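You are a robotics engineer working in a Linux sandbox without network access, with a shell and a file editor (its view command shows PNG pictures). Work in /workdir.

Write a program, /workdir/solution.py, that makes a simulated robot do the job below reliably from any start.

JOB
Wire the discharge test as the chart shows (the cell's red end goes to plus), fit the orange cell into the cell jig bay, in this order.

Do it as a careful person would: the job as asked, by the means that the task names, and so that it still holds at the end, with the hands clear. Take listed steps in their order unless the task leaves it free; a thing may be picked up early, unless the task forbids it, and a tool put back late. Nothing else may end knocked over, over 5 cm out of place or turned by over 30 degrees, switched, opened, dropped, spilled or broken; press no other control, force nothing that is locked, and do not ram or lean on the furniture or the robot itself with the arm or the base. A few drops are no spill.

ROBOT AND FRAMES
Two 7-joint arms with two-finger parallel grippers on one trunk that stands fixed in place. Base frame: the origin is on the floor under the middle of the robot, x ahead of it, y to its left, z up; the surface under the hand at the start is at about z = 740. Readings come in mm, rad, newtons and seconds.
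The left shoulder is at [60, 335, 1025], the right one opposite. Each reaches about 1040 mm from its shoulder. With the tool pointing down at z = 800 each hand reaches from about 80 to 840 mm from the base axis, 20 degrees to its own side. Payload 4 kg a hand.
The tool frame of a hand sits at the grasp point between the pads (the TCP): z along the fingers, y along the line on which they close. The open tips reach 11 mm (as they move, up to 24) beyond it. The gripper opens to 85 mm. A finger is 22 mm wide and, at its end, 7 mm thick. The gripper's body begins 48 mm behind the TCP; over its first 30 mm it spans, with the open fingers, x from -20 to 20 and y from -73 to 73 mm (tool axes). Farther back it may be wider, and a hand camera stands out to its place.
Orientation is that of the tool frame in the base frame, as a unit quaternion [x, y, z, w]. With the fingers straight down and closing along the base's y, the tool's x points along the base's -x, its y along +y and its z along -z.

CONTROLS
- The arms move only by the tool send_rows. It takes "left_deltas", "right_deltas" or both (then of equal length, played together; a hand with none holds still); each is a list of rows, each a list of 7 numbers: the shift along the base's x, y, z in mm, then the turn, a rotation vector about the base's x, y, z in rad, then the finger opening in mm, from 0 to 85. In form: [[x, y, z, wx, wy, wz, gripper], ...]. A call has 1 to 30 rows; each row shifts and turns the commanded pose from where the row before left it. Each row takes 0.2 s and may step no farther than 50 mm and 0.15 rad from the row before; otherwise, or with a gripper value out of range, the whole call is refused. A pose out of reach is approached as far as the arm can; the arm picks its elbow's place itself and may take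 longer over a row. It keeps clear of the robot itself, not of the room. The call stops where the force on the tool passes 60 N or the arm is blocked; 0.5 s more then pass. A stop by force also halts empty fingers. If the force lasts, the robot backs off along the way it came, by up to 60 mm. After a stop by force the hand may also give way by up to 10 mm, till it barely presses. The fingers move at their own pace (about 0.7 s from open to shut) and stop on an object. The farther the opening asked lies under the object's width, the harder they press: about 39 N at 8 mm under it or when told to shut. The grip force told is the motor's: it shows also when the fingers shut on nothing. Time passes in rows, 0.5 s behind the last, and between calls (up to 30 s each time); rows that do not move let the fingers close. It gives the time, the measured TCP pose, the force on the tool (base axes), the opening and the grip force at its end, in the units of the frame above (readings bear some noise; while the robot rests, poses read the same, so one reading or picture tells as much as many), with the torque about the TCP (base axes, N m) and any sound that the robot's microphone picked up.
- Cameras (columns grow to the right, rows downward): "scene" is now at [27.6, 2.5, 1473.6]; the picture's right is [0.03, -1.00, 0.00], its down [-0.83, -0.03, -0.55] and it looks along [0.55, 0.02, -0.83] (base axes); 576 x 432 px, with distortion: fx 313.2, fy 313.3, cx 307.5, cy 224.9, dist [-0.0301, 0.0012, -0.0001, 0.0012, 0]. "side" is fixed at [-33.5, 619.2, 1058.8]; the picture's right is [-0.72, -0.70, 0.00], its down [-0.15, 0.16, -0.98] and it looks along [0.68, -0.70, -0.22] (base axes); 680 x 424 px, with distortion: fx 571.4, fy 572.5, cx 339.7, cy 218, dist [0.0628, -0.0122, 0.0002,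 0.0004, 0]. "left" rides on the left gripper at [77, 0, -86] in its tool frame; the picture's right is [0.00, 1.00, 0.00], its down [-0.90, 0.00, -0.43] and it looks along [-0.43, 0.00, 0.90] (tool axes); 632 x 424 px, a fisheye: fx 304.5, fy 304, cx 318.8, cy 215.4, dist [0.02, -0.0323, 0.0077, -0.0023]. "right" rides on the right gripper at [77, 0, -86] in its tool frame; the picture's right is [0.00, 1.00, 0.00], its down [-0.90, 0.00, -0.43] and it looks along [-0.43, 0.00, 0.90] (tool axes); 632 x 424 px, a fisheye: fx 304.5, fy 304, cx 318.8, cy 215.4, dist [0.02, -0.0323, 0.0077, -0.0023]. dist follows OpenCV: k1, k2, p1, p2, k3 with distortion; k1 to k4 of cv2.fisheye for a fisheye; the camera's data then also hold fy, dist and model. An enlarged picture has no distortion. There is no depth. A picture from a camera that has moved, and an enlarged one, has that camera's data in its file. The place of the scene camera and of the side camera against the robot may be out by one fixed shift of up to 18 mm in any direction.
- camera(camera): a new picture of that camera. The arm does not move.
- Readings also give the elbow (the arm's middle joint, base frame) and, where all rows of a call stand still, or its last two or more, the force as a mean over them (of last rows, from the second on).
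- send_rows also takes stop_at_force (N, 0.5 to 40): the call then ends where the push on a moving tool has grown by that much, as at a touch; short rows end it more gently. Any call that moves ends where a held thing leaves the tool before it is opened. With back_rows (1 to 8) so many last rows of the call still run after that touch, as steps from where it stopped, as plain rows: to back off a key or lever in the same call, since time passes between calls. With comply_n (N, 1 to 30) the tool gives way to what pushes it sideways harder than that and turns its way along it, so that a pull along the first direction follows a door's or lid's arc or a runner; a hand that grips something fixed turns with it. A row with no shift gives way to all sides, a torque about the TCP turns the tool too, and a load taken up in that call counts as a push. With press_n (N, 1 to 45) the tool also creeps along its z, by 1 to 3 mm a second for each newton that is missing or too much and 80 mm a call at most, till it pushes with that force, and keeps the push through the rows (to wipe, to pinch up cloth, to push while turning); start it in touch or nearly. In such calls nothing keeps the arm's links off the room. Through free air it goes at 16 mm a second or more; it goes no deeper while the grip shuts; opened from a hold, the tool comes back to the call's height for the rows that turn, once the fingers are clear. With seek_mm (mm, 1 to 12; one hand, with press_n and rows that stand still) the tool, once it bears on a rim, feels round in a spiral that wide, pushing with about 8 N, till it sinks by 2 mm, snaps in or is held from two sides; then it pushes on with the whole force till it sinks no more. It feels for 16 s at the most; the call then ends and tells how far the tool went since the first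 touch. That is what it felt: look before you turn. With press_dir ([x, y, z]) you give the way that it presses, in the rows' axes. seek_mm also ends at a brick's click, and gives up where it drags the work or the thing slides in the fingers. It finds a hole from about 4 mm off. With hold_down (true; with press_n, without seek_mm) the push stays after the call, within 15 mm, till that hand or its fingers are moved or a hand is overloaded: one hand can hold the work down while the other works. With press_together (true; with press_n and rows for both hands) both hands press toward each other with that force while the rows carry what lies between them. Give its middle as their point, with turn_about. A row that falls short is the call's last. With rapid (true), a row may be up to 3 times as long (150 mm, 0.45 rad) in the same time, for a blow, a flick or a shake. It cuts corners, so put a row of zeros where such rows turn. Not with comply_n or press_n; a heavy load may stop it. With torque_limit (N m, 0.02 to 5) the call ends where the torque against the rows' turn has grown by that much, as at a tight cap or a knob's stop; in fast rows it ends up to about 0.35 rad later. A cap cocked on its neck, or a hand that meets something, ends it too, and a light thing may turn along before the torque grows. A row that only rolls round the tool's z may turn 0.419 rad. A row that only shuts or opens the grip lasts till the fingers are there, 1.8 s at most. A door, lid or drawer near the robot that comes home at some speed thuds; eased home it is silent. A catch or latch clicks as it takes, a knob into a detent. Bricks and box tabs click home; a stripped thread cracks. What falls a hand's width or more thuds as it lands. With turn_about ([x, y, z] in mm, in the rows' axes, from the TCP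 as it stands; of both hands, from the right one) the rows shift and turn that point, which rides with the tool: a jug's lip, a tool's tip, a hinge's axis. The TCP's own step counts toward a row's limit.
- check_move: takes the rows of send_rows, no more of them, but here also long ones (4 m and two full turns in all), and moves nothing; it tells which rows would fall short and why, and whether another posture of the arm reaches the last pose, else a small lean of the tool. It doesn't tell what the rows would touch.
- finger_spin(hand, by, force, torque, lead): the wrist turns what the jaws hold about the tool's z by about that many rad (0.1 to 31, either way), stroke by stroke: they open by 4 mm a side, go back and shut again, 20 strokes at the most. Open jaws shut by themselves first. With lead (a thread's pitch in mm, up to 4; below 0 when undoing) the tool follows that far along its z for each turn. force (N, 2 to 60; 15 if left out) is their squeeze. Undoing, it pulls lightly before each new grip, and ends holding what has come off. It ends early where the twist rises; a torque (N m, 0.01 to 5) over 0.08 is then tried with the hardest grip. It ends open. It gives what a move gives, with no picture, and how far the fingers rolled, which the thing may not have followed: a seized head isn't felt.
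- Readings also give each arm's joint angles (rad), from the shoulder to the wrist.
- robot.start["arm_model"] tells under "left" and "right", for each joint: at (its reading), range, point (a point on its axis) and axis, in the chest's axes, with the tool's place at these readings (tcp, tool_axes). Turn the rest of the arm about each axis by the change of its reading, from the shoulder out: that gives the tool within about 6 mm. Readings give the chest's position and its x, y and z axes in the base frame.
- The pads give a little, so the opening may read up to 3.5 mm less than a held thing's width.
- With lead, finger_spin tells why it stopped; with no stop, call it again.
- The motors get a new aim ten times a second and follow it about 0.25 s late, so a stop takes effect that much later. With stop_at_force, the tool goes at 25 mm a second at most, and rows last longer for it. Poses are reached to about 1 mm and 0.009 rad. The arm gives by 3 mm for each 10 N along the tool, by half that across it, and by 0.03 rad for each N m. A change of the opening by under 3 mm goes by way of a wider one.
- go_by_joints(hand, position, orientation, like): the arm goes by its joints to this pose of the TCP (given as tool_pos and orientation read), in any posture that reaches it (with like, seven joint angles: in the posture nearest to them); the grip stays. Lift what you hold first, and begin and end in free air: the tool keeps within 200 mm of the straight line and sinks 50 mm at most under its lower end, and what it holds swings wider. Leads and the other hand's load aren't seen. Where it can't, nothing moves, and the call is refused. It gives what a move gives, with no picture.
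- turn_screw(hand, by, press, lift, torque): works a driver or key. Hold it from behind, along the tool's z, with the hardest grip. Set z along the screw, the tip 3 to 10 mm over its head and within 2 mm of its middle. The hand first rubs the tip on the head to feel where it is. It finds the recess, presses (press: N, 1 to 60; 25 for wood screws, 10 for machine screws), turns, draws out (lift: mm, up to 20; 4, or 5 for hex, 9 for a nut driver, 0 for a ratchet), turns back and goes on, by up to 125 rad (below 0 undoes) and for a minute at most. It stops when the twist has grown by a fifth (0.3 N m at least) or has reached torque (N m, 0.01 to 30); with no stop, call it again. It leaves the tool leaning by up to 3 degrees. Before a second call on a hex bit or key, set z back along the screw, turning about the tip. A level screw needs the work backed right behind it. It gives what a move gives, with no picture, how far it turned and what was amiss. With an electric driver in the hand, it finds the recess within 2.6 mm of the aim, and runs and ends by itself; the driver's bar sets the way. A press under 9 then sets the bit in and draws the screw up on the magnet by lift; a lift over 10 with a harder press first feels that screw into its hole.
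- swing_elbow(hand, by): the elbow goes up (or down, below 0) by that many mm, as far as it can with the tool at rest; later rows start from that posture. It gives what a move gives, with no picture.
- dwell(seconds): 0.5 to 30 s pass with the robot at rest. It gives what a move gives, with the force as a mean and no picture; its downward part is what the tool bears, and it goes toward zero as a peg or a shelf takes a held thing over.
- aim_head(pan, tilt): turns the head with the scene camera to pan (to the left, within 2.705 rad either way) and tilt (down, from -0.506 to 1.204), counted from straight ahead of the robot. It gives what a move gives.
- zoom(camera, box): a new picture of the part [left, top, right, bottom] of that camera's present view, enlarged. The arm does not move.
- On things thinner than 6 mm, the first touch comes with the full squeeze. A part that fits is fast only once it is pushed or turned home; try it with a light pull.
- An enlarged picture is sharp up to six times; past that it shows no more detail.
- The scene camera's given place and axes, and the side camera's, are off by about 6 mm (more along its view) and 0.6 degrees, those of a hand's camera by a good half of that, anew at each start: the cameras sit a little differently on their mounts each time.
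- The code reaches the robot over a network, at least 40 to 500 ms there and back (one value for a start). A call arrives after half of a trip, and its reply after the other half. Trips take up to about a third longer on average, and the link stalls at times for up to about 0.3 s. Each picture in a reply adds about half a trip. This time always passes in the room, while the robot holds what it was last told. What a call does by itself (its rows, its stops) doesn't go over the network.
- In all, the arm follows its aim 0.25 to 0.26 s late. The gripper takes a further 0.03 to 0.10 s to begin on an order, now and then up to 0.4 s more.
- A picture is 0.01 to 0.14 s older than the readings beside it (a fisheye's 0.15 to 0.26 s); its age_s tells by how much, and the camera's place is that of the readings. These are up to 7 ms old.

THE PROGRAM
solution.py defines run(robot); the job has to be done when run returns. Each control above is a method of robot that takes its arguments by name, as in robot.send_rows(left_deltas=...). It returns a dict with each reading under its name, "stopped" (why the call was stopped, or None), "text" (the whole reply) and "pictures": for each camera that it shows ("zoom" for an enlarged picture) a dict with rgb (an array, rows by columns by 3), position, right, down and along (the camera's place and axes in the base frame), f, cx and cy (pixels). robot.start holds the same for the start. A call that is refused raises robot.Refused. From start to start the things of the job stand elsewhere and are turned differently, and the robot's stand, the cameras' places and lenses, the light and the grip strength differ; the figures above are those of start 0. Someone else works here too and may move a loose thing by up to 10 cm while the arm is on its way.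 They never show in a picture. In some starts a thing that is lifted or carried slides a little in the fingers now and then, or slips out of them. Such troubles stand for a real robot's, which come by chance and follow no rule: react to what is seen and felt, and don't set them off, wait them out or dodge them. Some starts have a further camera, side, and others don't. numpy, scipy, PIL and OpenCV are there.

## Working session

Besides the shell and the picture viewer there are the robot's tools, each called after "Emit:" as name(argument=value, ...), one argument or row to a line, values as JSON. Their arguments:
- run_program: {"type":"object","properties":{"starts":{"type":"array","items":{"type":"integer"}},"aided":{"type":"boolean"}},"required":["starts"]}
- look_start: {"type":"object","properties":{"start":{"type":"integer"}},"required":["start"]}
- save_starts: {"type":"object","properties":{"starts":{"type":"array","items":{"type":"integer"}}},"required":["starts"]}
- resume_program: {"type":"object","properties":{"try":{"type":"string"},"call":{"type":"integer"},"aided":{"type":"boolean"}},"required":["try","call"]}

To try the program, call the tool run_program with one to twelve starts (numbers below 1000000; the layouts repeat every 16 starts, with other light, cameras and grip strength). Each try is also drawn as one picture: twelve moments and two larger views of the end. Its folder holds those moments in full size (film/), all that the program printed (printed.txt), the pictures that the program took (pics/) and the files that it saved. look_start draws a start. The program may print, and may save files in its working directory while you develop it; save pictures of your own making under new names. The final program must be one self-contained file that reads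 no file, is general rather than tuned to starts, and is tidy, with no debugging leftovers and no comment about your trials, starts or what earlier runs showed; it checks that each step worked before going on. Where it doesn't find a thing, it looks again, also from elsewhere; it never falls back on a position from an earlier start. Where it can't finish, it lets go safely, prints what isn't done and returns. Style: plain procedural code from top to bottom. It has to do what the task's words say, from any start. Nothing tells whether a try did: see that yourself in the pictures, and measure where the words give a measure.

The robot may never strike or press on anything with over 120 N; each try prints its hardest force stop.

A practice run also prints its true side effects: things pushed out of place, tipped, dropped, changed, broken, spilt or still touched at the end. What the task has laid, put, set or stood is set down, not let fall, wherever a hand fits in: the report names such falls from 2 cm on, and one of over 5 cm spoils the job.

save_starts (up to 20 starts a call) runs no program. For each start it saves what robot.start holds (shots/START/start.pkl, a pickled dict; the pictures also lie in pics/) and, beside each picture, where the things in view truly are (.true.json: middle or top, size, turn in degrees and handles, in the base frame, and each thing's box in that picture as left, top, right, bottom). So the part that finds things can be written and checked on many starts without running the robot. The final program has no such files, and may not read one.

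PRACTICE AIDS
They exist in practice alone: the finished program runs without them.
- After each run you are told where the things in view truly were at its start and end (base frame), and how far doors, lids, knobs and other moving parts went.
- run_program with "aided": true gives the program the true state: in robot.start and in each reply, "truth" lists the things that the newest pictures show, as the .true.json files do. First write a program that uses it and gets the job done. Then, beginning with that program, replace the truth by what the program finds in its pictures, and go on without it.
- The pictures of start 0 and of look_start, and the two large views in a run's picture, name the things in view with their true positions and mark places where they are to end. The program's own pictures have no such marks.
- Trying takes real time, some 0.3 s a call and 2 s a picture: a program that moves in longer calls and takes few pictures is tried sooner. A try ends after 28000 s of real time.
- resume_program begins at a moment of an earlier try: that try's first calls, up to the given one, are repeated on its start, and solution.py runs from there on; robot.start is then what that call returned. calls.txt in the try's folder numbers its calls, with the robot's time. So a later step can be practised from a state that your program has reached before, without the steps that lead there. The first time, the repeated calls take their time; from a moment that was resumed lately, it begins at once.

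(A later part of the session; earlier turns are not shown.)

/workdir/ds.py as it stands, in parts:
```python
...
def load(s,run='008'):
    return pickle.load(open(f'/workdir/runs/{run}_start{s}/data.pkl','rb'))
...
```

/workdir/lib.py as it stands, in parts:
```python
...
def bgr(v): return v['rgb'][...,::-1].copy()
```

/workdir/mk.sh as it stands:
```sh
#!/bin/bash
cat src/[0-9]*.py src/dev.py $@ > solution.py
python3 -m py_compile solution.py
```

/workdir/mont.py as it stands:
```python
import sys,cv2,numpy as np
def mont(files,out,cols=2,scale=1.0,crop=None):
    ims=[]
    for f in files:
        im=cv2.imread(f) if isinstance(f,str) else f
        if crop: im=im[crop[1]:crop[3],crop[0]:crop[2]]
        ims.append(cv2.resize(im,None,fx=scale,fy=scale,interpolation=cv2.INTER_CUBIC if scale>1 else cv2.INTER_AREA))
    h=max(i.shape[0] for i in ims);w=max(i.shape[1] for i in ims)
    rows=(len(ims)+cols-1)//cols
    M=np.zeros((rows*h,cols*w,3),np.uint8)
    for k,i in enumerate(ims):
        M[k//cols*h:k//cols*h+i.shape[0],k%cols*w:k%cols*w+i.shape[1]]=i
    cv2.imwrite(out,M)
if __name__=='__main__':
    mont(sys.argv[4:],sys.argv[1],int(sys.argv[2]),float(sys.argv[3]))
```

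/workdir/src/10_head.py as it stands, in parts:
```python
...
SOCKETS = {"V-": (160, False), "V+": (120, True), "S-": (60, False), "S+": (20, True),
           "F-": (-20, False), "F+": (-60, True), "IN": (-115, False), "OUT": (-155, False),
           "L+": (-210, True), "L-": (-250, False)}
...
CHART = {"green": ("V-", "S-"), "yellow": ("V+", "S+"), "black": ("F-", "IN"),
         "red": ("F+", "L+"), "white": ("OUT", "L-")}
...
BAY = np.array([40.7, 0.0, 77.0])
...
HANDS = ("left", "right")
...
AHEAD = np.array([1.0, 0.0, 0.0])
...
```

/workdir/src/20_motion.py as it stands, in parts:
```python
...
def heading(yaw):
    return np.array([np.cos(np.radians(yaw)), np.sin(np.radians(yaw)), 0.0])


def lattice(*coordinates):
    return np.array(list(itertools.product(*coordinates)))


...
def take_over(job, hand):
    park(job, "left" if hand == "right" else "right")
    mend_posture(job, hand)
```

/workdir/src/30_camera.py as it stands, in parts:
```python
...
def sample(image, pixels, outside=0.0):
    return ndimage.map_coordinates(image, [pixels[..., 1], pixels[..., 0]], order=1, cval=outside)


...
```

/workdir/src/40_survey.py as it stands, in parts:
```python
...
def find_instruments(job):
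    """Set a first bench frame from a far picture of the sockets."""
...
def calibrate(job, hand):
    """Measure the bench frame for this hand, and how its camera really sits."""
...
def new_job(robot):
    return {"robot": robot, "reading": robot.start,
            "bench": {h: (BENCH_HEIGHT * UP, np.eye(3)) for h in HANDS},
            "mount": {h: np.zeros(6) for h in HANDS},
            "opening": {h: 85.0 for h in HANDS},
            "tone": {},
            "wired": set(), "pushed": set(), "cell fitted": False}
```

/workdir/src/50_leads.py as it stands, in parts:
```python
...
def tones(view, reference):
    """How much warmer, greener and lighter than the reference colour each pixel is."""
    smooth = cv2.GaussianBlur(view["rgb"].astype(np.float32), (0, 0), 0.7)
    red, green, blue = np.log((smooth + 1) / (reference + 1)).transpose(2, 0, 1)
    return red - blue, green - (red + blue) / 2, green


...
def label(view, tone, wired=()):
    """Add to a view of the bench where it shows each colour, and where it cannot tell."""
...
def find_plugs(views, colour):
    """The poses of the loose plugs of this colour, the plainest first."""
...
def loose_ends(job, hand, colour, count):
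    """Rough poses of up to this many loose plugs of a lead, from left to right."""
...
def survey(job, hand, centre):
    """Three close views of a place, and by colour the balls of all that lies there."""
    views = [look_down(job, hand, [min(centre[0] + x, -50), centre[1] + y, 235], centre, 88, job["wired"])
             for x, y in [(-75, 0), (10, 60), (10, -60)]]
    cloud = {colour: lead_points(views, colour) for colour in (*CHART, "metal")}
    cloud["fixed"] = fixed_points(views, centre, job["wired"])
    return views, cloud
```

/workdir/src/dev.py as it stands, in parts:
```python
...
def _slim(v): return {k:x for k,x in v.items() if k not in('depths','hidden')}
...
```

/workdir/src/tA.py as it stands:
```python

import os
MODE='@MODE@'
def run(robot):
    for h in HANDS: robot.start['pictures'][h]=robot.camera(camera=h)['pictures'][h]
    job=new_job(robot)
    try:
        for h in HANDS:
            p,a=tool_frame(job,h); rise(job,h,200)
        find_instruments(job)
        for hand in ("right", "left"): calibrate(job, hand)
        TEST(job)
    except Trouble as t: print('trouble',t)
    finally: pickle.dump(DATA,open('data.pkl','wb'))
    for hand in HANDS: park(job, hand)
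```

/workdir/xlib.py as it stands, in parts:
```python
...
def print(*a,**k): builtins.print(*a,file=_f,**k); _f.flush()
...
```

View /workdir/runs/027_start105/film.png

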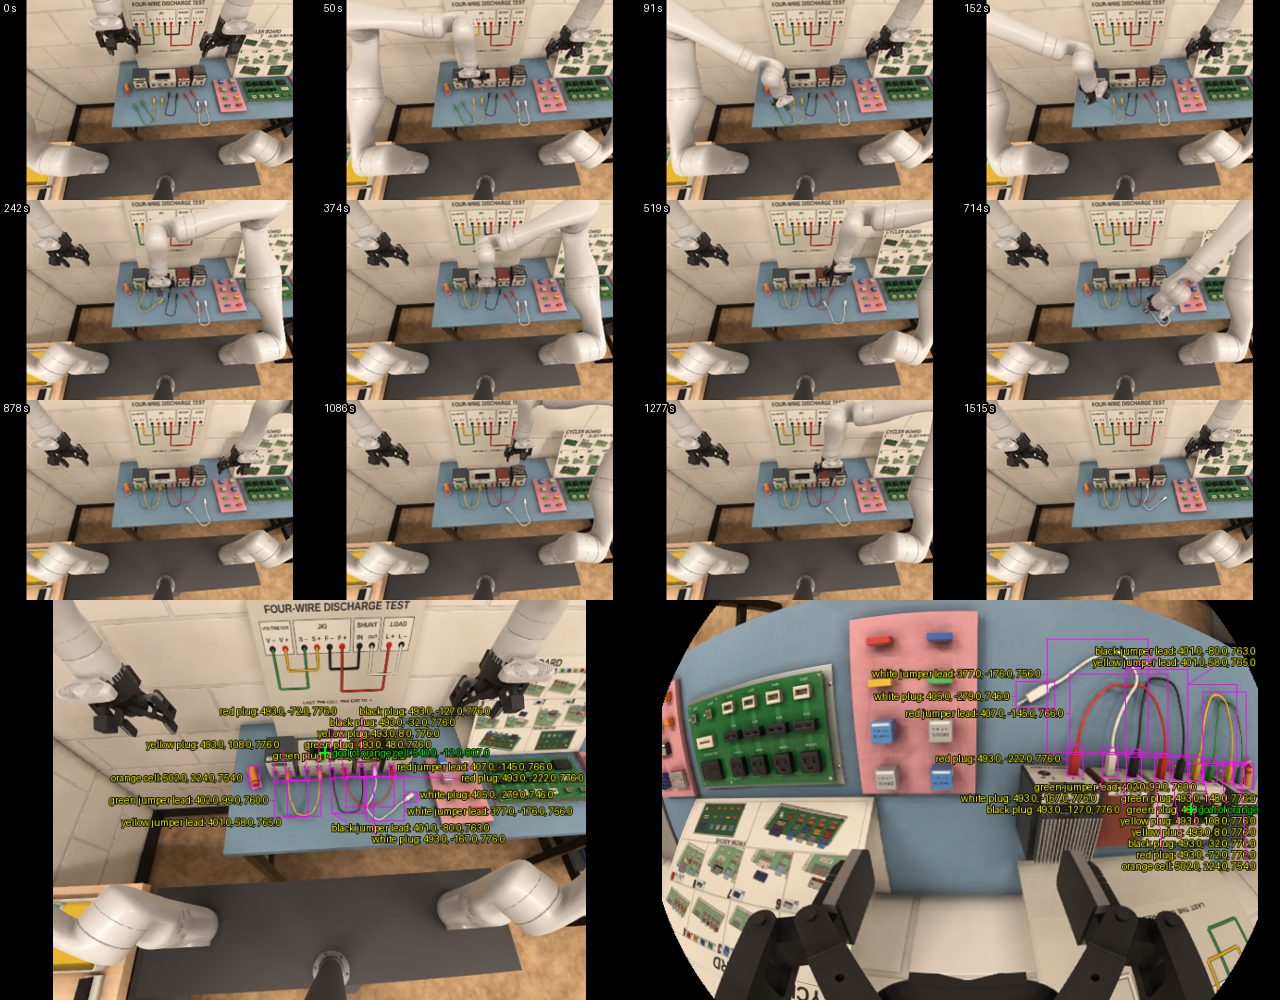

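```bash
cd /workdir; grep -nE " (64[0-9]|65[0-9]|72[0-9]|73[0-9]|74[0-3])\.[0-9]" runs/027_start105/calls.txt | head -50; head -5 runs/027_start105/calls.txt; cat lib.py | head -60
```

```text
449:449 640.0 s send_rows
450:450 641.3 s send_rows
451:451 642.1 s send_rows
452:452 644.1 s send_rows
453:453 644.1 s zoom
454:454 646.0 s send_rows
455:455 646.0 s zoom
456:456 648.4 s send_rows
457:457 648.5 s zoom
458:458 651.4 s send_rows
459:459 651.4 s zoom
460:460 655.0 s send_rows
461:461 655.0 s zoom
462:462 658.6 s send_rows
463:463 658.7 s zoom
500:500 721.7 s send_rows
501:501 721.8 s zoom
502:502 724.1 s send_rows
503:503 724.1 s zoom
504:504 727.1 s send_rows
505:505 727.1 s zoom
506:506 730.7 s send_rows
507:507 730.8 s zoom
508:508 734.5 s send_rows
509:509 734.6 s zoom
510:510 736.6 s send_rows
511:511 736.7 s zoom
512:512 739.1 s send_rows
513:513 739.1 s zoom
514:514 743.0 s send_rows
515:515 743.0 s zoom
1 3.3 s go_by_joints
2 5.2 s go_by_joints
3 7.3 s send_rows
4 9.7 s send_rows
5 9.8 s zoom
import glob,pickle,sys
exec(''.join(open(f).read() for f in sorted(glob.glob('/workdir/src/[0-9]*.py'))))
from mont import mont
np.set_printoptions(precision=1,suppress=True,linewidth=170)
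def bgr(v): return v['rgb'][...,::-1].copy()
```

```bash
cd /workdir; find . /tmp -name "data.pkl" -size +10k 2>/dev/null | head; ls /tmp/cl | head; ls /tmp/cl | wc -l; cat > src/tD.py <<'E'

def TEST(job):
    for c in CHART:
        h='left' if SOCKETS[CHART[c][0]][0]>0 else 'right'
        if c in('green','red'): continue
        take_over(job,h)
        ends=loose_ends(job,h,c,2)
        if c=='white':
            for e in ([-125,-116,6],[-167,-146,6],[-121,-257,6]):
                views,cloud=survey(job,h,np.array(e,float)-12*AHEAD)
                print(find_plugs(views,c),len(cloud[c]))
E
./mk.sh src/tA.py src/tD.py
```

```text
./runs/009_start3/data.pkl
./runs/009_start9/data.pkl
./runs/009_start5/data.pkl
./runs/009_start12/data.pkl
011_start20.pkl
011_start24.pkl
011_start25.pkl
011_start26.pkl
011_start27.pkl
011_start28.pkl
011_start29.pkl
011_start30.pkl
011_start31.pkl
011_start32.pkl
24
```

Emit:
resume_program(
  try="027_start105",
  call=1,
)

```text
start 105: the program ran to its end; ended at 93 s after 72 calls; force stops 0; side effects: none; picture: runs/028_start105/film.png
truly, at the start (base frame, mm): green jumper lead middle [303.0, 101.0, 743.0]; green plug middle [373.0, 168.0, 746.0], turned -61.0 degrees; green plug middle [397.0, 124.0, 746.0], turned -61.0 degrees; yellow jumper lead middle [317.0, 24.0, 743.0]; yellow plug middle [411.0, 49.0, 746.0], turned -90.0 degrees; yellow plug middle [411.0, -1.0, 746.0], turned -90.0 degrees; black jumper lead middle [351.0, -55.0, 743.0]; black plug middle [448.0, -50.0, 746.0], turned -102.0 degrees; black plug middle [438.0, -99.0, 746.0], turned -102.0 degrees; red jumper lead middle [359.0, -208.0, 743.0]; red plug middle [436.0, -149.0, 746.0], turned -67.0 degrees; red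 plug middle [455.0, -195.0, 746.0], turned -67.0 degrees; white jumper lead middle [281.0, -245.0, 743.0]; white plug middle [374.0, -221.0, 747.0], turned -91.0 degrees; white plug middle [376.0, -271.0, 746.0], turned -90.0 degrees; orange cell middle [502.0, 224.0, 754.0], turned -73.0 degrees
truly, at the end (base frame, mm): green jumper lead middle [303.0, 101.0, 743.0]; green plug middle [373.0, 168.0, 746.0], turned -61.0 degrees; green plug middle [397.0, 124.0, 746.0], turned -61.0 degrees; yellow jumper lead middle [317.0, 24.0, 743.0]; yellow plug middle [411.0, 49.0, 746.0], turned -90.0 degrees; yellow plug middle [411.0, -1.0, 746.0], turned -90.0 degrees; black jumper lead middle [351.0, -55.0, 743.0]; black plug middle [448.0, -50.0, 746.0], turned -102.0 degrees; black plug middle [438.0, -99.0, 746.0], turned -102.0 degrees; red jumper lead middle [359.0, -208.0, 743.0]; red plug middle [436.0, -149.0, 746.0], turned -67.0 degrees; red plug middle [455.0, -195.0, 746.0], turned -67.0 degrees; white jumper lead middle [281.0, -245.0, 743.0]; white plug middle [374.0, -221.0, 747.0], turned -91.0 degrees; white plug middle [376.0, -271.0, 746.0], turned -90.0 degrees; orange cell middle [502.0, 224.0, 754.0], turned -73.0 degrees
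```

```bash
cd /workdir; cat runs/028_start105/out.txt; cat mont.py; cat > w1.py <<'E'
from lib import *
D=pickle.load(open('runs/028_start105/data.pkl','rb'))
ims=[]
for d in D:
    if d[0]=='ends' and d[3]=='white': vs=[d[4]]; tone=d[5]
    elif d[0]=='survey': vs=d[4][:1]; tone=d[5]
    else: continue
    for v in vs:
        v=label(dict(v),tone)
        im=bgr(v); m=im.copy(); m[v['depths']['white']>0]=(0,0,255); m[v['depths']['metal']>0]=(0,255,0)
        ims+= [im,m]
        print(tone, v['rgb'].max((0,1)))
cv2.imwrite('v/w1.png',np.vstack([np.hstack([cv2.resize(i,(400,400)) for i in ims[k:k+4]]) for k in (0,4)]))
E
python3 w1.py
```

```text
posture right [-0.7  0.3 -1.3  1.5  0.3  1.5  2.5] [-0.5  0.7 -1.5  1.6  0.7  1.5  2.1] 3.3 5.3 None
      * 18.0 right [ -57.1 -164.   129.8] ['right hand out of reach, approached as far as the arm can: row 5 (row 5: joint 4 at its end (1 is at the shoul']
        move short   18.0 [ -63.6 -159.7  128.2] [ -57.1 -164.   129.8] [0.6, -0.1, -0.2] 85.2
bench [499.58, -12.44, 739.97] 0.02 mount [-1.5 -0.2 -3.6] [ 0.1 -0.1 -0.3] miss 0.52 [6, 7, 5, 6, 5, 6]
bench [501.1, -12.44, 740.73] 0.12 mount [-0.9  1.9 -0.2] [-0.3  0.2 -0.1] miss 0.43 [6, 8, 6, 6, 5, 6]
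  63.1   ends [array([-97.,  60.,   6.,   0.,   0.,   0.]), array([-97.,  11.,   6.,   0.,   0.,   0.])]
  68.7   ends [array([-59., -37.,   6., -12.,   0.,   0.]), array([-70., -85.,   6., -12.,   0.,   0.])]
  71.2   ends [array([-133., -209.,    6.,    0.,    0.,    0.]), array([-130., -257.,    6.,    0.,    0.,    0.])]
[] 26
[] 94
[] 104
import sys,cv2,numpy as np
def mont(files,out,cols=2,scale=1.0,crop=None):
    ims=[]
    for f in files:
        im=cv2.imread(f) if isinstance(f,str) else f
        if crop: im=im[crop[1]:crop[3],crop[0]:crop[2]]
        ims.append(cv2.resize(im,None,fx=scale,fy=scale,interpolation=cv2.INTER_CUBIC if scale>1 else cv2.INTER_AREA))
    h=max(i.shape[0] for i in ims);w=max(i.shape[1] for i in ims)
    rows=(len(ims)+cols-1)//cols
    M=np.zeros((rows*h,cols*w,3),np.uint8)
    for k,i in enumerate(ims):
        M[k//cols*h:k//cols*h+i.shape[0],k%cols*w:k%cols*w+i.shape[1]]=i
    cv2.imwrite(out,M)
if __name__=='__main__':
    mont(sys.argv[4:],sys.argv[1],int(sys.argv[2]),float(sys.argv[3]))
[153.1 169.8 179.9] [255 255 255]
[153.1 169.8 179.9] [255 255 255]
[153.1 169.8 179.9] [255 255 254]
[153.1 169.8 179.9] [255 255 255]
```

View /workdir/v/w1.png

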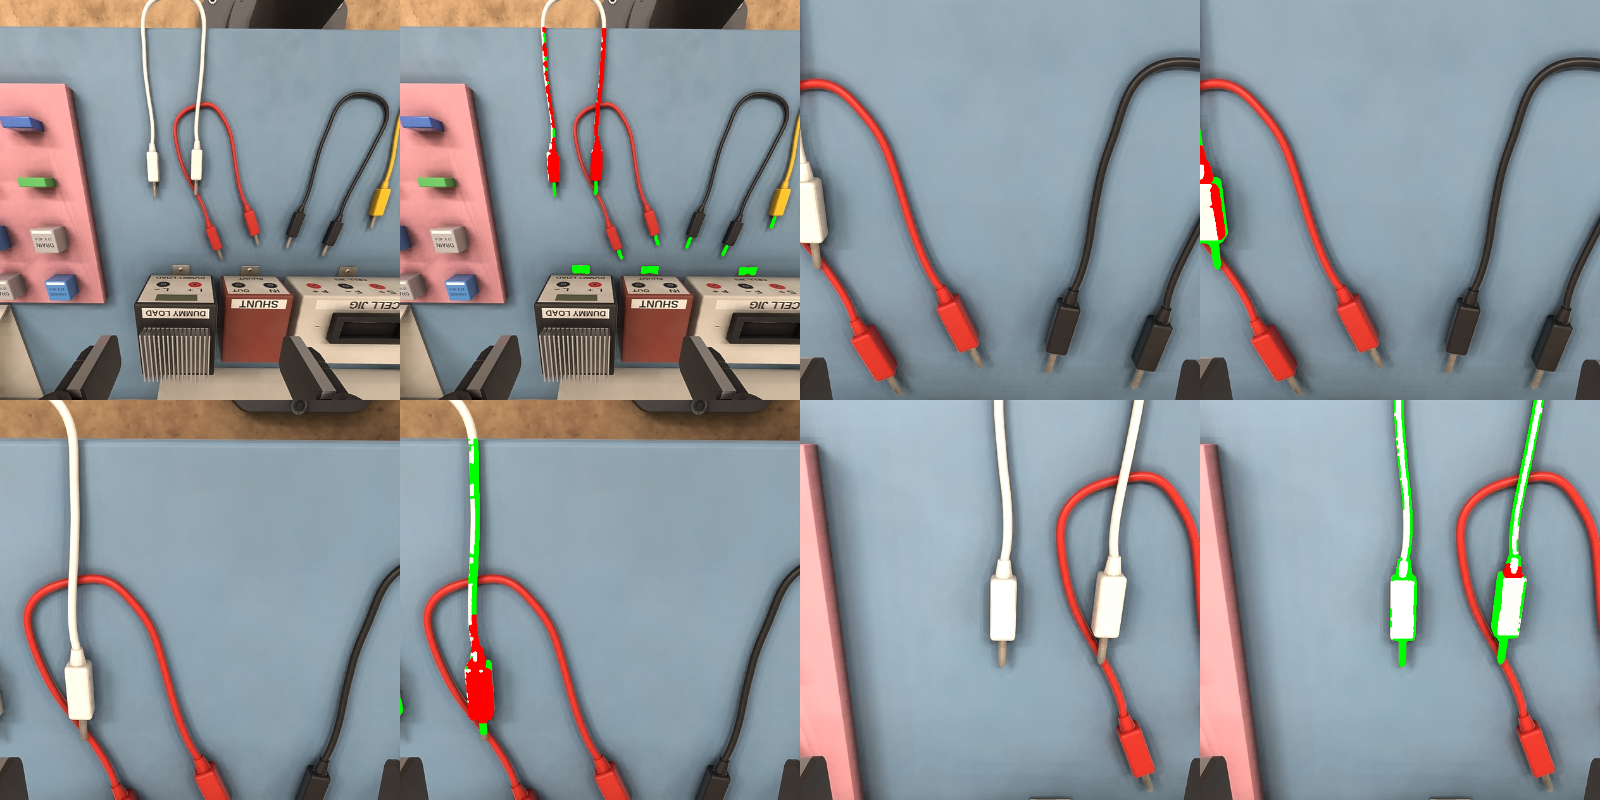

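Emit:
save_starts(
  starts=[105,1001,1002,1003,1004,1005,1006,1007,1008,1009,1010,1011,1012,1013,1014,1015,1016,1017,1018,1019],
)

```text
shots/105: start.pkl, pics/000_scene.true.json, pics/000_right.true.json, pics/000_left.true.json, pics/000_side.true.json
shots/1001: start.pkl, pics/000_scene.true.json, pics/000_right.true.json, pics/000_left.true.json, pics/000_side.true.json
shots/1002: start.pkl, pics/000_scene.true.json, pics/000_right.true.json, pics/000_left.true.json, pics/000_side.true.json
shots/1003: start.pkl, pics/000_scene.true.json, pics/000_right.true.json, pics/000_left.true.json, pics/000_side.true.json
shots/1004: start.pkl, pics/000_scene.true.json, pics/000_right.true.json, pics/000_left.true.json, pics/000_side.true.json
shots/1005: start.pkl, pics/000_scene.true.json, pics/000_right.true.json, pics/000_left.true.json, pics/000_side.true.json
shots/1006: start.pkl, pics/000_scene.true.json, pics/000_right.true.json, pics/000_left.true.json, pics/000_side.true.json
shots/1007: start.pkl, pics/000_scene.true.json, pics/000_right.true.json, pics/000_left.true.json, pics/000_side.true.json
shots/1008: start.pkl, pics/000_scene.true.json, pics/000_right.true.json, pics/000_left.true.json, pics/000_side.true.json
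shots/1009: start.pkl, pics/000_scene.true.json, pics/000_right.true.json, pics/000_left.true.json, pics/000_side.true.json
shots/1010: start.pkl, pics/000_scene.true.json, pics/000_right.true.json, pics/000_left.true.json, pics/000_side.true.json
shots/1011: start.pkl, pics/000_scene.true.json, pics/000_right.true.json, pics/000_left.true.json, pics/000_side.true.json
shots/1012: start.pkl, pics/000_scene.true.json, pics/000_right.true.json, pics/000_left.true.json, pics/000_side.true.json
shots/1013: start.pkl, pics/000_scene.true.json, pics/000_right.true.json, pics/000_left.true.json, pics/000_side.true.json
shots/1014: start.pkl, pics/000_scene.true.json, pics/000_right.true.json, pics/000_left.true.json, pics/000_side.true.json
shots/1015: start.pkl, pics/000_scene.true.json, pics/000_right.true.json, pics/000_left.true.json, pics/000_side.true.json
shots/1016: start.pkl, pics/000_scene.true.json, pics/000_right.true.json, pics/000_left.true.json, pics/000_side.true.json
shots/1017: start.pkl, pics/000_scene.true.json, pics/000_right.true.json, pics/000_left.true.json, pics/000_side.true.json
shots/1018: start.pkl, pics/000_scene.true.json, pics/000_right.true.json, pics/000_left.true.json, pics/000_side.true.json
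shots/1019: start.pkl, pics/000_scene.true.json, pics/000_right.true.json, pics/000_left.true.json, pics/000_side.true.json
```

```bash
cd /workdir; ls shots/105 shots/105/pics; python3 -c "
import json;d=json.load(open('shots/105/pics/000_right.true.json'));print(str(d)[:900])"; python3 - <<'E'
import pickle,glob
for f in sorted(glob.glob('/tmp/cl/*.pkl'))[:2]:
    D=pickle.load(open(f,'rb')); print(f,type(D),len(D), [type(x) for x in D][:4]); 
    x=D[0] if isinstance(D,(list,tuple)) else D
    print(str(x)[:300])
E
du -sh /tmp/cl runs/009*/data.pkl
```

```text
shots/105:
pics
start.pkl

shots/105/pics:
000_left.json
000_left.png
000_left.true.json
000_right.json
000_right.png
000_right.true.json
000_scene.json
000_scene.png
000_scene.true.json
000_side.json
000_side.png
000_side.true.json
{'time_s': 0.0, 'things': [{'name': 'green jumper lead', 'centre': [303.0, 101.0, 743.0], 'corners': [[251.0, 99.0, 742.0], [276.0, 59.0, 742.0], [371.0, 110.0, 746.0], [347.0, 153.0, 746.0]], 'top_z': 746.0, 'box': [495, 52, 544, 134]}, {'name': 'green plug', 'centre': [373.0, 168.0, 746.0], 'size': [12.0, 12.0, 46.0], 'yaw': -61.0, 'tilt': 90, 'foot_top_z': [740.0, 752.0], 'box': [537, 119, 549, 147]}, {'name': 'green plug', 'centre': [397.0, 124.0, 746.0], 'size': [12.0, 12.0, 46.0], 'yaw': -61.0, 'tilt': 90, 'foot_top_z': [740.0, 752.0], 'box': [517, 129, 530, 158]}, {'name': 'yellow jumper lead', 'centre': [317.0, 24.0, 743.0], 'corners': [[272.0, 47.0, 742.0], [271.0, 5.0, 742.0], [381.0, -1.0, 746.0], [381.0, 49.0, 746.0]], 'top_z': 746.0, 'box': [454, 51, 508, 134]}, {'name': 'yellow plug', 'centre': [411.0, 49.0, 746.0], 'size': [12.0, 12.0, 46.0], 'yaw': -90.0, 'tilt': 90, 'foo
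/tmp/cl/011_start20.pkl <class 'list'> 16 [<class 'tuple'>, <class 'tuple'>, <class 'tuple'>, <class 'tuple'>]
('20', 76.5, 'green', 'left', array([-96., 116.,   6.]), [array([-96.16143033, 116.10586523,   6.        ,  -2.42356217,
         0.        ,   4.04609849])], {'green': array([[ -85.44502386,  113.584794  ,    9.5       ,    4.05737644],
       [ -86.09848584,  114.18252298,    9.5       ,    4.6532
/tmp/cl/011_start24.pkl <class 'list'> 10 [<class 'tuple'>, <class 'tuple'>, <class 'tuple'>, <class 'tuple'>]
('24', 103.2, 'green', 'left', array([-85., 118.,   6.]), [array([-85.68672061, 117.37812913,   6.        , -14.96546788,
         0.        ,   0.92542667])], {'green': array([[ -74.22191433,  110.08108397,    9.5       ,    1.76767381],
       [ -75.21458257,  111.59890903,    9.5       ,    3.096
46M	/tmp/cl
20M	runs/009_start12/data.pkl
20M	runs/009_start3/data.pkl
20M	runs/009_start5/data.pkl
20M	runs/009_start9/data.pkl
```

```bash
cd /workdir; cat > w2.py <<'E'
from lib import *
import json,os
def fish(p,P):
    R=np.array([p['right'],p['down'],p['along']]).T; l=(np.asarray(P,float)-p['position'])@R
    r=np.hypot(l[...,0],l[...,1]); th=np.arctan2(r,l[...,2]); k=p['dist']
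    t=th*(1+k[0]*th**2+k[1]*th**4+k[2]*th**6+k[3]*th**8)
    return np.stack([p['cx']+p['f']*t*l[...,0]/r,p['cy']+p['fy']*t*l[...,1]/r],-1)
rows=[]
for s in sorted(os.listdir('shots'),key=int):
    S=pickle.load(open(f'shots/{s}/start.pkl','rb'))
    for h in HANDS:
        p=S['pictures'][h]; rgb=p['rgb'].astype(float)
        sm=cv2.GaussianBlur(rgb,(0,0),1.0)
        # bench: the bluest smooth big region
        w=np.log((sm[...,0]+1)/(sm[...,2]+1))
        T=json.load(open(f'shots/{s}/pics/000_{h}.true.json'))['things']
        pl=[t for t in T if t['name'].endswith('plug')]
        if not pl: continue
        pts=np.concatenate([np.array(t['centre'])+lattice(range(-50,31,10),range(-40,41,10),[-6]) for t in pl])
        px=fish(p,pts); b=np.array([np.nanmedian(sample(rgb[...,c],px,np.nan)) for c in range(3)])
        out={}
        for t in T:
            if t['name'] in('white plug',):
                l,tp,r,bt=t['box']; c=rgb[max(tp,0):bt,max(l,0):r].reshape(-1,3)
                if len(c)>30: out['w']=np.median(c[np.argsort(-c.sum(1))[:max(len(c)//6,5)]],0)
        rows.append((s,h,b,out.get('w')))
rows.sort(key=lambda r:r[2][1])
print(len(rows))
for r in rows[:8]+rows[len(rows)//2-3:len(rows)//2+3]+rows[-14:]: print(r[0],r[1],r[2],r[3])
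E
python3 w2.py
```

```text
72
1008 left [80.3 94.  96.1] [173.  166.5 147. ]
7 right [ 77.   95.1 105.5] [191.  188.5 175. ]
1001 right [ 82.8  97.6 108.6] [204. 193. 177.]
6 right [ 80.9  97.8 106.2] [198. 189. 173.]
9 right [ 78.5 101.6 121.5] [186. 189. 187.]
1014 left [ 85.8 102.  107.1] [190. 184. 168.]
1011 left [ 83.9 103.6 122. ] [176.  175.5 175.5]
1014 right [ 86.3 104.5 110.6] [213. 205. 183.]
8 left [ 99.3 117.5 128. ] [163. 164. 156.]
1006 left [ 96.4 117.6 125.2] [154. 157. 158.]
1009 left [101.9 119.4 124.1] [220.  211.  189.5]
2 left [ 95.3 119.5 134. ] [212. 214. 202.]
1004 right [ 93.1 119.7 134.6] [221. 225. 210.]
1012 right [107.7 119.8 129.5] [233. 210. 191.]
1015 right [107.7 131.4 134.9] [226. 227. 209.]
3 left [106.9 131.5 145.9] [223. 224. 218.]
1007 right [102.6 132.6 151.7] [241. 244. 234.]
1010 right [112.4 132.9 139.3] [250. 236. 207.]
1002 left [103.8 133.3 150.4] [198.  203.5 198.5]
2 right [111.2 133.4 147. ] [242. 232. 214.]
14 right [106.5 134.5 148.8] [250. 252. 232.]
1005 right [113.8 136.8 146.2] [255. 255. 236.]
1018 right [112.2 138.2 147.5] [241. 239. 217.]
105 right [126.1 141.  149.9] [255. 255. 241.]
4 left [121.7 151.4 168.6] [234. 236. 230.]
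11 left [133.7 151.7 165.3] [255. 255. 248.]
4 right [117.6 153.8 173.6] [250. 255. 252.]
1015 left [164.5 189.  192.1] [254. 255. 250.]
```

Emit:
save_starts(
  starts=[2000,2001,2002,2003,2004,2005,2006,2007,2008,2009,2010,2011,2012,2013,2014,2015,2016,2017,2018,2019],
)

```text
shots/2000: start.pkl, pics/000_scene.true.json, pics/000_right.true.json, pics/000_left.true.json, pics/000_side.true.json
shots/2001: start.pkl, pics/000_scene.true.json, pics/000_right.true.json, pics/000_left.true.json, pics/000_side.true.json
shots/2002: start.pkl, pics/000_scene.true.json, pics/000_right.true.json, pics/000_left.true.json, pics/000_side.true.json
shots/2003: start.pkl, pics/000_scene.true.json, pics/000_right.true.json, pics/000_left.true.json, pics/000_side.true.json
shots/2004: start.pkl, pics/000_scene.true.json, pics/000_right.true.json, pics/000_left.true.json, pics/000_side.true.json
shots/2005: start.pkl, pics/000_scene.true.json, pics/000_right.true.json, pics/000_left.true.json, pics/000_side.true.json
shots/2006: start.pkl, pics/000_scene.true.json, pics/000_right.true.json, pics/000_left.true.json, pics/000_side.true.json
shots/2007: start.pkl, pics/000_scene.true.json, pics/000_right.true.json, pics/000_left.true.json, pics/000_side.true.json
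shots/2008: start.pkl, pics/000_scene.true.json, pics/000_right.true.json, pics/000_left.true.json, pics/000_side.true.json
shots/2009: start.pkl, pics/000_scene.true.json, pics/000_right.true.json, pics/000_left.true.json, pics/000_side.true.json
shots/2010: start.pkl, pics/000_scene.true.json, pics/000_right.true.json, pics/000_left.true.json, pics/000_side.true.json
shots/2011: start.pkl, pics/000_scene.true.json, pics/000_right.true.json, pics/000_left.true.json, pics/000_side.true.json
shots/2012: start.pkl, pics/000_scene.true.json, pics/000_right.true.json, pics/000_left.true.json, pics/000_side.true.json
shots/2013: start.pkl, pics/000_scene.true.json, pics/000_right.true.json, pics/000_left.true.json, pics/000_side.true.json
shots/2014: start.pkl, pics/000_scene.true.json, pics/000_right.true.json, pics/000_left.true.json, pics/000_side.true.json
shots/2015: start.pkl, pics/000_scene.true.json, pics/000_right.true.json, pics/000_left.true.json, pics/000_side.true.json
shots/2016: start.pkl, pics/000_scene.true.json, pics/000_right.true.json, pics/000_left.true.json, pics/000_side.true.json
shots/2017: start.pkl, pics/000_scene.true.json, pics/000_right.true.json, pics/000_left.true.json, pics/000_side.true.json
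shots/2018: start.pkl, pics/000_scene.true.json, pics/000_right.true.json, pics/000_left.true.json, pics/000_side.true.json
shots/2019: start.pkl, pics/000_scene.true.json, pics/000_right.true.json, pics/000_left.true.json, pics/000_side.true.json
```

Emit:
save_starts(
  starts=[3000,3001,3002,3003,3004,3005,3006,3007,3008,3009,3010,3011,3012,3013,3014,3015,3016,3017,3018,3019],
)

```text
shots/3000: start.pkl, pics/000_scene.true.json, pics/000_right.true.json, pics/000_left.true.json, pics/000_side.true.json
shots/3001: start.pkl, pics/000_scene.true.json, pics/000_right.true.json, pics/000_left.true.json, pics/000_side.true.json
shots/3002: start.pkl, pics/000_scene.true.json, pics/000_right.true.json, pics/000_left.true.json, pics/000_side.true.json
shots/3003: start.pkl, pics/000_scene.true.json, pics/000_right.true.json, pics/000_left.true.json, pics/000_side.true.json
shots/3004: start.pkl, pics/000_scene.true.json, pics/000_right.true.json, pics/000_left.true.json, pics/000_side.true.json
shots/3005: start.pkl, pics/000_scene.true.json, pics/000_right.true.json, pics/000_left.true.json, pics/000_side.true.json
shots/3006: start.pkl, pics/000_scene.true.json, pics/000_right.true.json, pics/000_left.true.json, pics/000_side.true.json
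shots/3007: start.pkl, pics/000_scene.true.json, pics/000_right.true.json, pics/000_left.true.json, pics/000_side.true.json
shots/3008: start.pkl, pics/000_scene.true.json, pics/000_right.true.json, pics/000_left.true.json, pics/000_side.true.json
shots/3009: start.pkl, pics/000_scene.true.json, pics/000_right.true.json, pics/000_left.true.json, pics/000_side.true.json
shots/3010: start.pkl, pics/000_scene.true.json, pics/000_right.true.json, pics/000_left.true.json, pics/000_side.true.json
shots/3011: start.pkl, pics/000_scene.true.json, pics/000_right.true.json, pics/000_left.true.json, pics/000_side.true.json
shots/3012: start.pkl, pics/000_scene.true.json, pics/000_right.true.json, pics/000_left.true.json, pics/000_side.true.json
shots/3013: start.pkl, pics/000_scene.true.json, pics/000_right.true.json, pics/000_left.true.json, pics/000_side.true.json
shots/3014: start.pkl, pics/000_scene.true.json, pics/000_right.true.json, pics/000_left.true.json, pics/000_side.true.json
shots/3015: start.pkl, pics/000_scene.true.json, pics/000_right.true.json, pics/000_left.true.json, pics/000_side.true.json
shots/3016: start.pkl, pics/000_scene.true.json, pics/000_right.true.json, pics/000_left.true.json, pics/000_side.true.json
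shots/3017: start.pkl, pics/000_scene.true.json, pics/000_right.true.json, pics/000_left.true.json, pics/000_side.true.json
shots/3018: start.pkl, pics/000_scene.true.json, pics/000_right.true.json, pics/000_left.true.json, pics/000_side.true.json
shots/3019: start.pkl, pics/000_scene.true.json, pics/000_right.true.json, pics/000_left.true.json, pics/000_side.true.json
```

Emit:
save_starts(
  starts=[4000,4001,4002,4003,4004,4005,4006,4007,4008,4009,4010,4011,4012,4013,4014,4015,4016,4017,4018,4019],
)

```text
shots/4000: start.pkl, pics/000_scene.true.json, pics/000_right.true.json, pics/000_left.true.json, pics/000_side.true.json
shots/4001: start.pkl, pics/000_scene.true.json, pics/000_right.true.json, pics/000_left.true.json, pics/000_side.true.json
shots/4002: start.pkl, pics/000_scene.true.json, pics/000_right.true.json, pics/000_left.true.json, pics/000_side.true.json
shots/4003: start.pkl, pics/000_scene.true.json, pics/000_right.true.json, pics/000_left.true.json, pics/000_side.true.json
shots/4004: start.pkl, pics/000_scene.true.json, pics/000_right.true.json, pics/000_left.true.json, pics/000_side.true.json
shots/4005: start.pkl, pics/000_scene.true.json, pics/000_right.true.json, pics/000_left.true.json, pics/000_side.true.json
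shots/4006: start.pkl, pics/000_scene.true.json, pics/000_right.true.json, pics/000_left.true.json, pics/000_side.true.json
shots/4007: start.pkl, pics/000_scene.true.json, pics/000_right.true.json, pics/000_left.true.json, pics/000_side.true.json
shots/4008: start.pkl, pics/000_scene.true.json, pics/000_right.true.json, pics/000_left.true.json, pics/000_side.true.json
shots/4009: start.pkl, pics/000_scene.true.json, pics/000_right.true.json, pics/000_left.true.json, pics/000_side.true.json
shots/4010: start.pkl, pics/000_scene.true.json, pics/000_right.true.json, pics/000_left.true.json, pics/000_side.true.json
shots/4011: start.pkl, pics/000_scene.true.json, pics/000_right.true.json, pics/000_left.true.json, pics/000_side.true.json
shots/4012: start.pkl, pics/000_scene.true.json, pics/000_right.true.json, pics/000_left.true.json, pics/000_side.true.json
shots/4013: start.pkl, pics/000_scene.true.json, pics/000_right.true.json, pics/000_left.true.json, pics/000_side.true.json
shots/4014: start.pkl, pics/000_scene.true.json, pics/000_right.true.json, pics/000_left.true.json, pics/000_side.true.json
shots/4015: start.pkl, pics/000_scene.true.json, pics/000_right.true.json, pics/000_left.true.json, pics/000_side.true.json
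shots/4016: start.pkl, pics/000_scene.true.json, pics/000_right.true.json, pics/000_left.true.json, pics/000_side.true.json
shots/4017: start.pkl, pics/000_scene.true.json, pics/000_right.true.json, pics/000_left.true.json, pics/000_side.true.json
shots/4018: start.pkl, pics/000_scene.true.json, pics/000_right.true.json, pics/000_left.true.json, pics/000_side.true.json
shots/4019: start.pkl, pics/000_scene.true.json, pics/000_right.true.json, pics/000_left.true.json, pics/000_side.true.json
```

```bash
cd /workdir; cat >> w2.py <<'E'
print('by cast')
rows.sort(key=lambda r:r[2][0]/r[2][2])
for r in rows[:4]+rows[-5:]: print(r[0],r[1],r[2],r[3])
rows.sort(key=lambda r:r[2][1]**2/r[2][2]/r[2][0])
for r in rows[:3]+rows[-3:]: print(r[0],r[1],r[2],r[3])
E
python3 w2.py
```

```text
192
4005 left [81.6 92.  94.4] [181. 166. 145.]
2018 left [74.7 92.7 99.8] [180. 180. 164.]
1008 left [80.3 94.  96.1] [173.  166.5 147. ]
3018 left [ 82.9  94.7 103.2] [151. 143. 137.]
3019 right [81.3 95.  99. ] [195. 182. 158.]
7 right [ 77.   95.1 105.5] [191.  188.5 175. ]
4005 right [ 84.4  97.  102. ] [193. 177. 157.]
1001 right [ 82.8  97.6 108.6] [204. 193. 177.]
4008 right [ 98.4 119.9 132.1] [217. 210. 194.]
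1006 right [ 95.7 120.  130.5] [251. 252. 230.]
3016 right [ 98.5 120.3 132.5] [104. 127. 143.]
4003 left [103.1 120.3 132.5] [177.5 175.5 171. ]
4004 left [ 98.7 120.4 132.4] [177. 178. 172.]
2009 left [101.5 120.4 130.1] [219. 216. 199.]
4010 right [118.6 144.1 157.8] [253. 246. 229.]
4015 right [116.2 146.3 166.6] [250. 250. 243.]
2017 right [123.2 147.  151.1] [255. 255. 229.]
2019 left [133.7 147.5 156.6] [239. 229. 214.]
4 left [121.7 151.4 168.6] [234. 236. 230.]
11 left [133.7 151.7 165.3] [255. 255. 248.]
2019 right [124.8 152.6 171. ] [255. 255. 254.]
4017 left [123.2 152.8 172.1] [219. 229. 230.]
4 right [117.6 153.8 173.6] [250. 255. 252.]
2005 right [133.9 155.6 154.5] [255. 255. 223.]
4017 right [127.4 160.2 180.7] [255. 255. 255.]
2017 left [143.  168.2 171.1] [255. 255. 243.]
4008 left [142.  168.3 183.4] [235.5 238.5 235.5]
1015 left [164.5 189.  192.1] [254. 255. 250.]
by cast
2005 left [ 90.4 129.1 145.3] [190.  220.  214.5]
4014 right [ 95.2 131.8 150.4] [221. 240. 228.]
2001 right [ 99.5 134.6 157. ] [222.  234.  229.5]
9 right [ 78.5 101.6 121.5] [186. 189. 187.]
3011 left [112.  122.5 126.1] [238. 223. 199.]
105 left [116.2 127.  129.5] [232. 219. 199.]
2006 right [116.8 128.2 124.3] [255. 239. 205.]
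1018 left [107.5 115.5 114.2] [182.  165.5 145.5]
1010 left [110.7 116.  113.3] [233.5 206.5 173.5]
13 right [ 91.  109.6 129. ] [236. 226. 219.]
2015 right [ 93.9 109.8 124.8] [220. 205. 193.]
1012 right [107.7 119.8 129.5] [233. 210. 191.]
3004 right [ 97.1 116.  116. ] [212. 204. 173.]
4014 right [ 95.2 131.8 150.4] [221. 240. 228.]
2005 left [ 90.4 129.1 145.3] [190.  220.  214.5]
```

```bash
cd /workdir; python3 mont.py v/m.png 2 1.0 shots/1015/pics/000_left.png shots/4017/pics/000_right.png shots/4005/pics/000_left.png shots/2017/pics/000_left.png; python3 - <<'E'
from lib import *
D=pickle.load(open('runs/028_start105/data.pkl','rb'))
for d in D:
    vs=d[4] if d[0]=='survey' else [d[4]]
    for v in vs:
        w,g,l=tones(v,d[5]); b=(abs(w)<.1)&(abs(g)<.06)&(l>-.5)
        print(d[0],d[2],v['place'],np.median(v['rgb'][b],0),np.percentile(v['rgb'][b][:,1],[5,99]),v['rgb'].mean())
E
```

```text
ends left [-107.3   67.9  311.4] [141. 157. 161.] [112. 172.] 133.5539919150243
ends right [-109.7  -66.4  316.2] [165. 186. 198.] [127. 204.] 156.93805746942263
ends right [-114.7 -206.2  310.9] [140. 158. 169.] [116. 177.] 137.79730728916306
survey right [-210.8 -119.9  236.7] [145. 166. 178.] [120. 175.] 145.52435089862735
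survey right [-129.   -55.3  237.2] [164. 185. 197.] [134. 195.] 166.3263666346205
survey right [-130.6 -177.6  241.5] [161. 182. 194.] [133. 192.] 162.4431147519094
survey right [-255.2 -149.   238.4] [143. 163. 175.] [126. 178.] 145.7448901418042
survey right [-170.   -88.3  238.4] [150. 170. 181.] [132. 182.] 157.00907640335416
survey right [-171.8 -206.2  235.8] [160. 182. 194.] [139. 196.] 159.20226375981414
survey right [-211.8 -260.3  239.3] [148. 170. 182.] [121. 196.] 161.47059682609625
survey right [-127.1 -199.4  236.7] [151. 170. 181.] [123. 190.] 162.59318335069167
survey right [-125.6 -318.5  238.5] [143. 163. 175.] [124. 186.] 156.02995313251083
```

View /workdir/v/m.png

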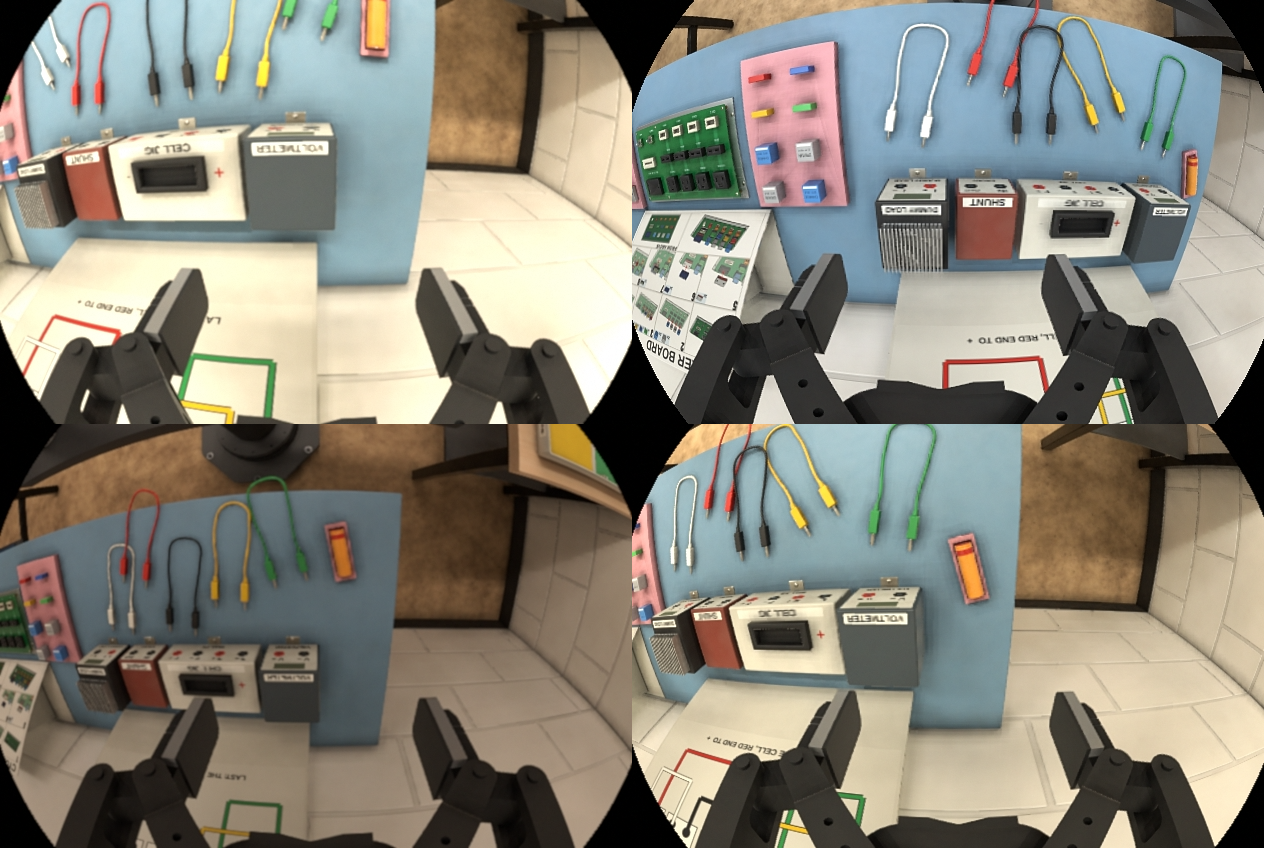

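```bash
cd /workdir; cat > src/tE.py <<'E'

VIEWS=[]
_lf=look_from
def look_from(job,hand,*a):
    v=_lf(job,hand,*a); VIEWS.append((TAG[0],hand,_slim(v))); return v
TAG=['find']
def run(robot):
    job=new_job(robot); T=robot.start['truth']
    try:
        find_instruments(job); TAG[0]='cal'
        for hand in ("right","left"): calibrate(job,hand)
        for c in CHART:
            h='left' if SOCKETS[CHART[c][0]][0]>0 else 'right'
            take_over(job,h); o,A=job['bench'][h]
            home=np.mean([SOCKETS[s][0] for s in CHART[c]])
            TAG[0]=('ends',c); look_from(job,h,np.array([-110,home,310.]),0.,0.,[-110,home,0],190)
            for k,t in enumerate([t for t in T if t['name']==c+' plug']):
                yaw=t['yaw']+90; p=A.T@(np.array(t['centre'])-o)-8*heading(yaw)
                TAG[0]=('survey',c,k,p,yaw)
                for x,y in [(-75,0),(10,60),(10,-60)]:
                    ce=p-12*AHEAD; look_from(job,h,np.array([min(ce[0]+x,-50),ce[1]+y,235]),0.,0.,ce,88)
        h='left'; take_over(job,h); o,A=job['bench'][h]
        TAG[0]='plus'; look_from(job,h,np.array([-3,0,270.]),0.,0.,BAY,85)
        TAG[0]='findcell'; look_from(job,h,np.array([-110,230,320.]),0.,0.,[-90,230,0],200)
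        t=[t for t in T if t['name']=='orange cell'][0]; p=A.T@(np.array(t['centre'])-o); TAG[0]=('cell',p,t['yaw'])
        for y in(55,-55): look_from(job,h,np.array([min(p[0]-10,-3),p[1]+y,256]),0.,0.,p,85)
    except Trouble as t: print('trouble',t)
    finally: pickle.dump((VIEWS,job['tone']),open('data.pkl','wb'))
    print(job['tone'])
E
./mk.sh src/tE.py
```

```text
(no output)
```

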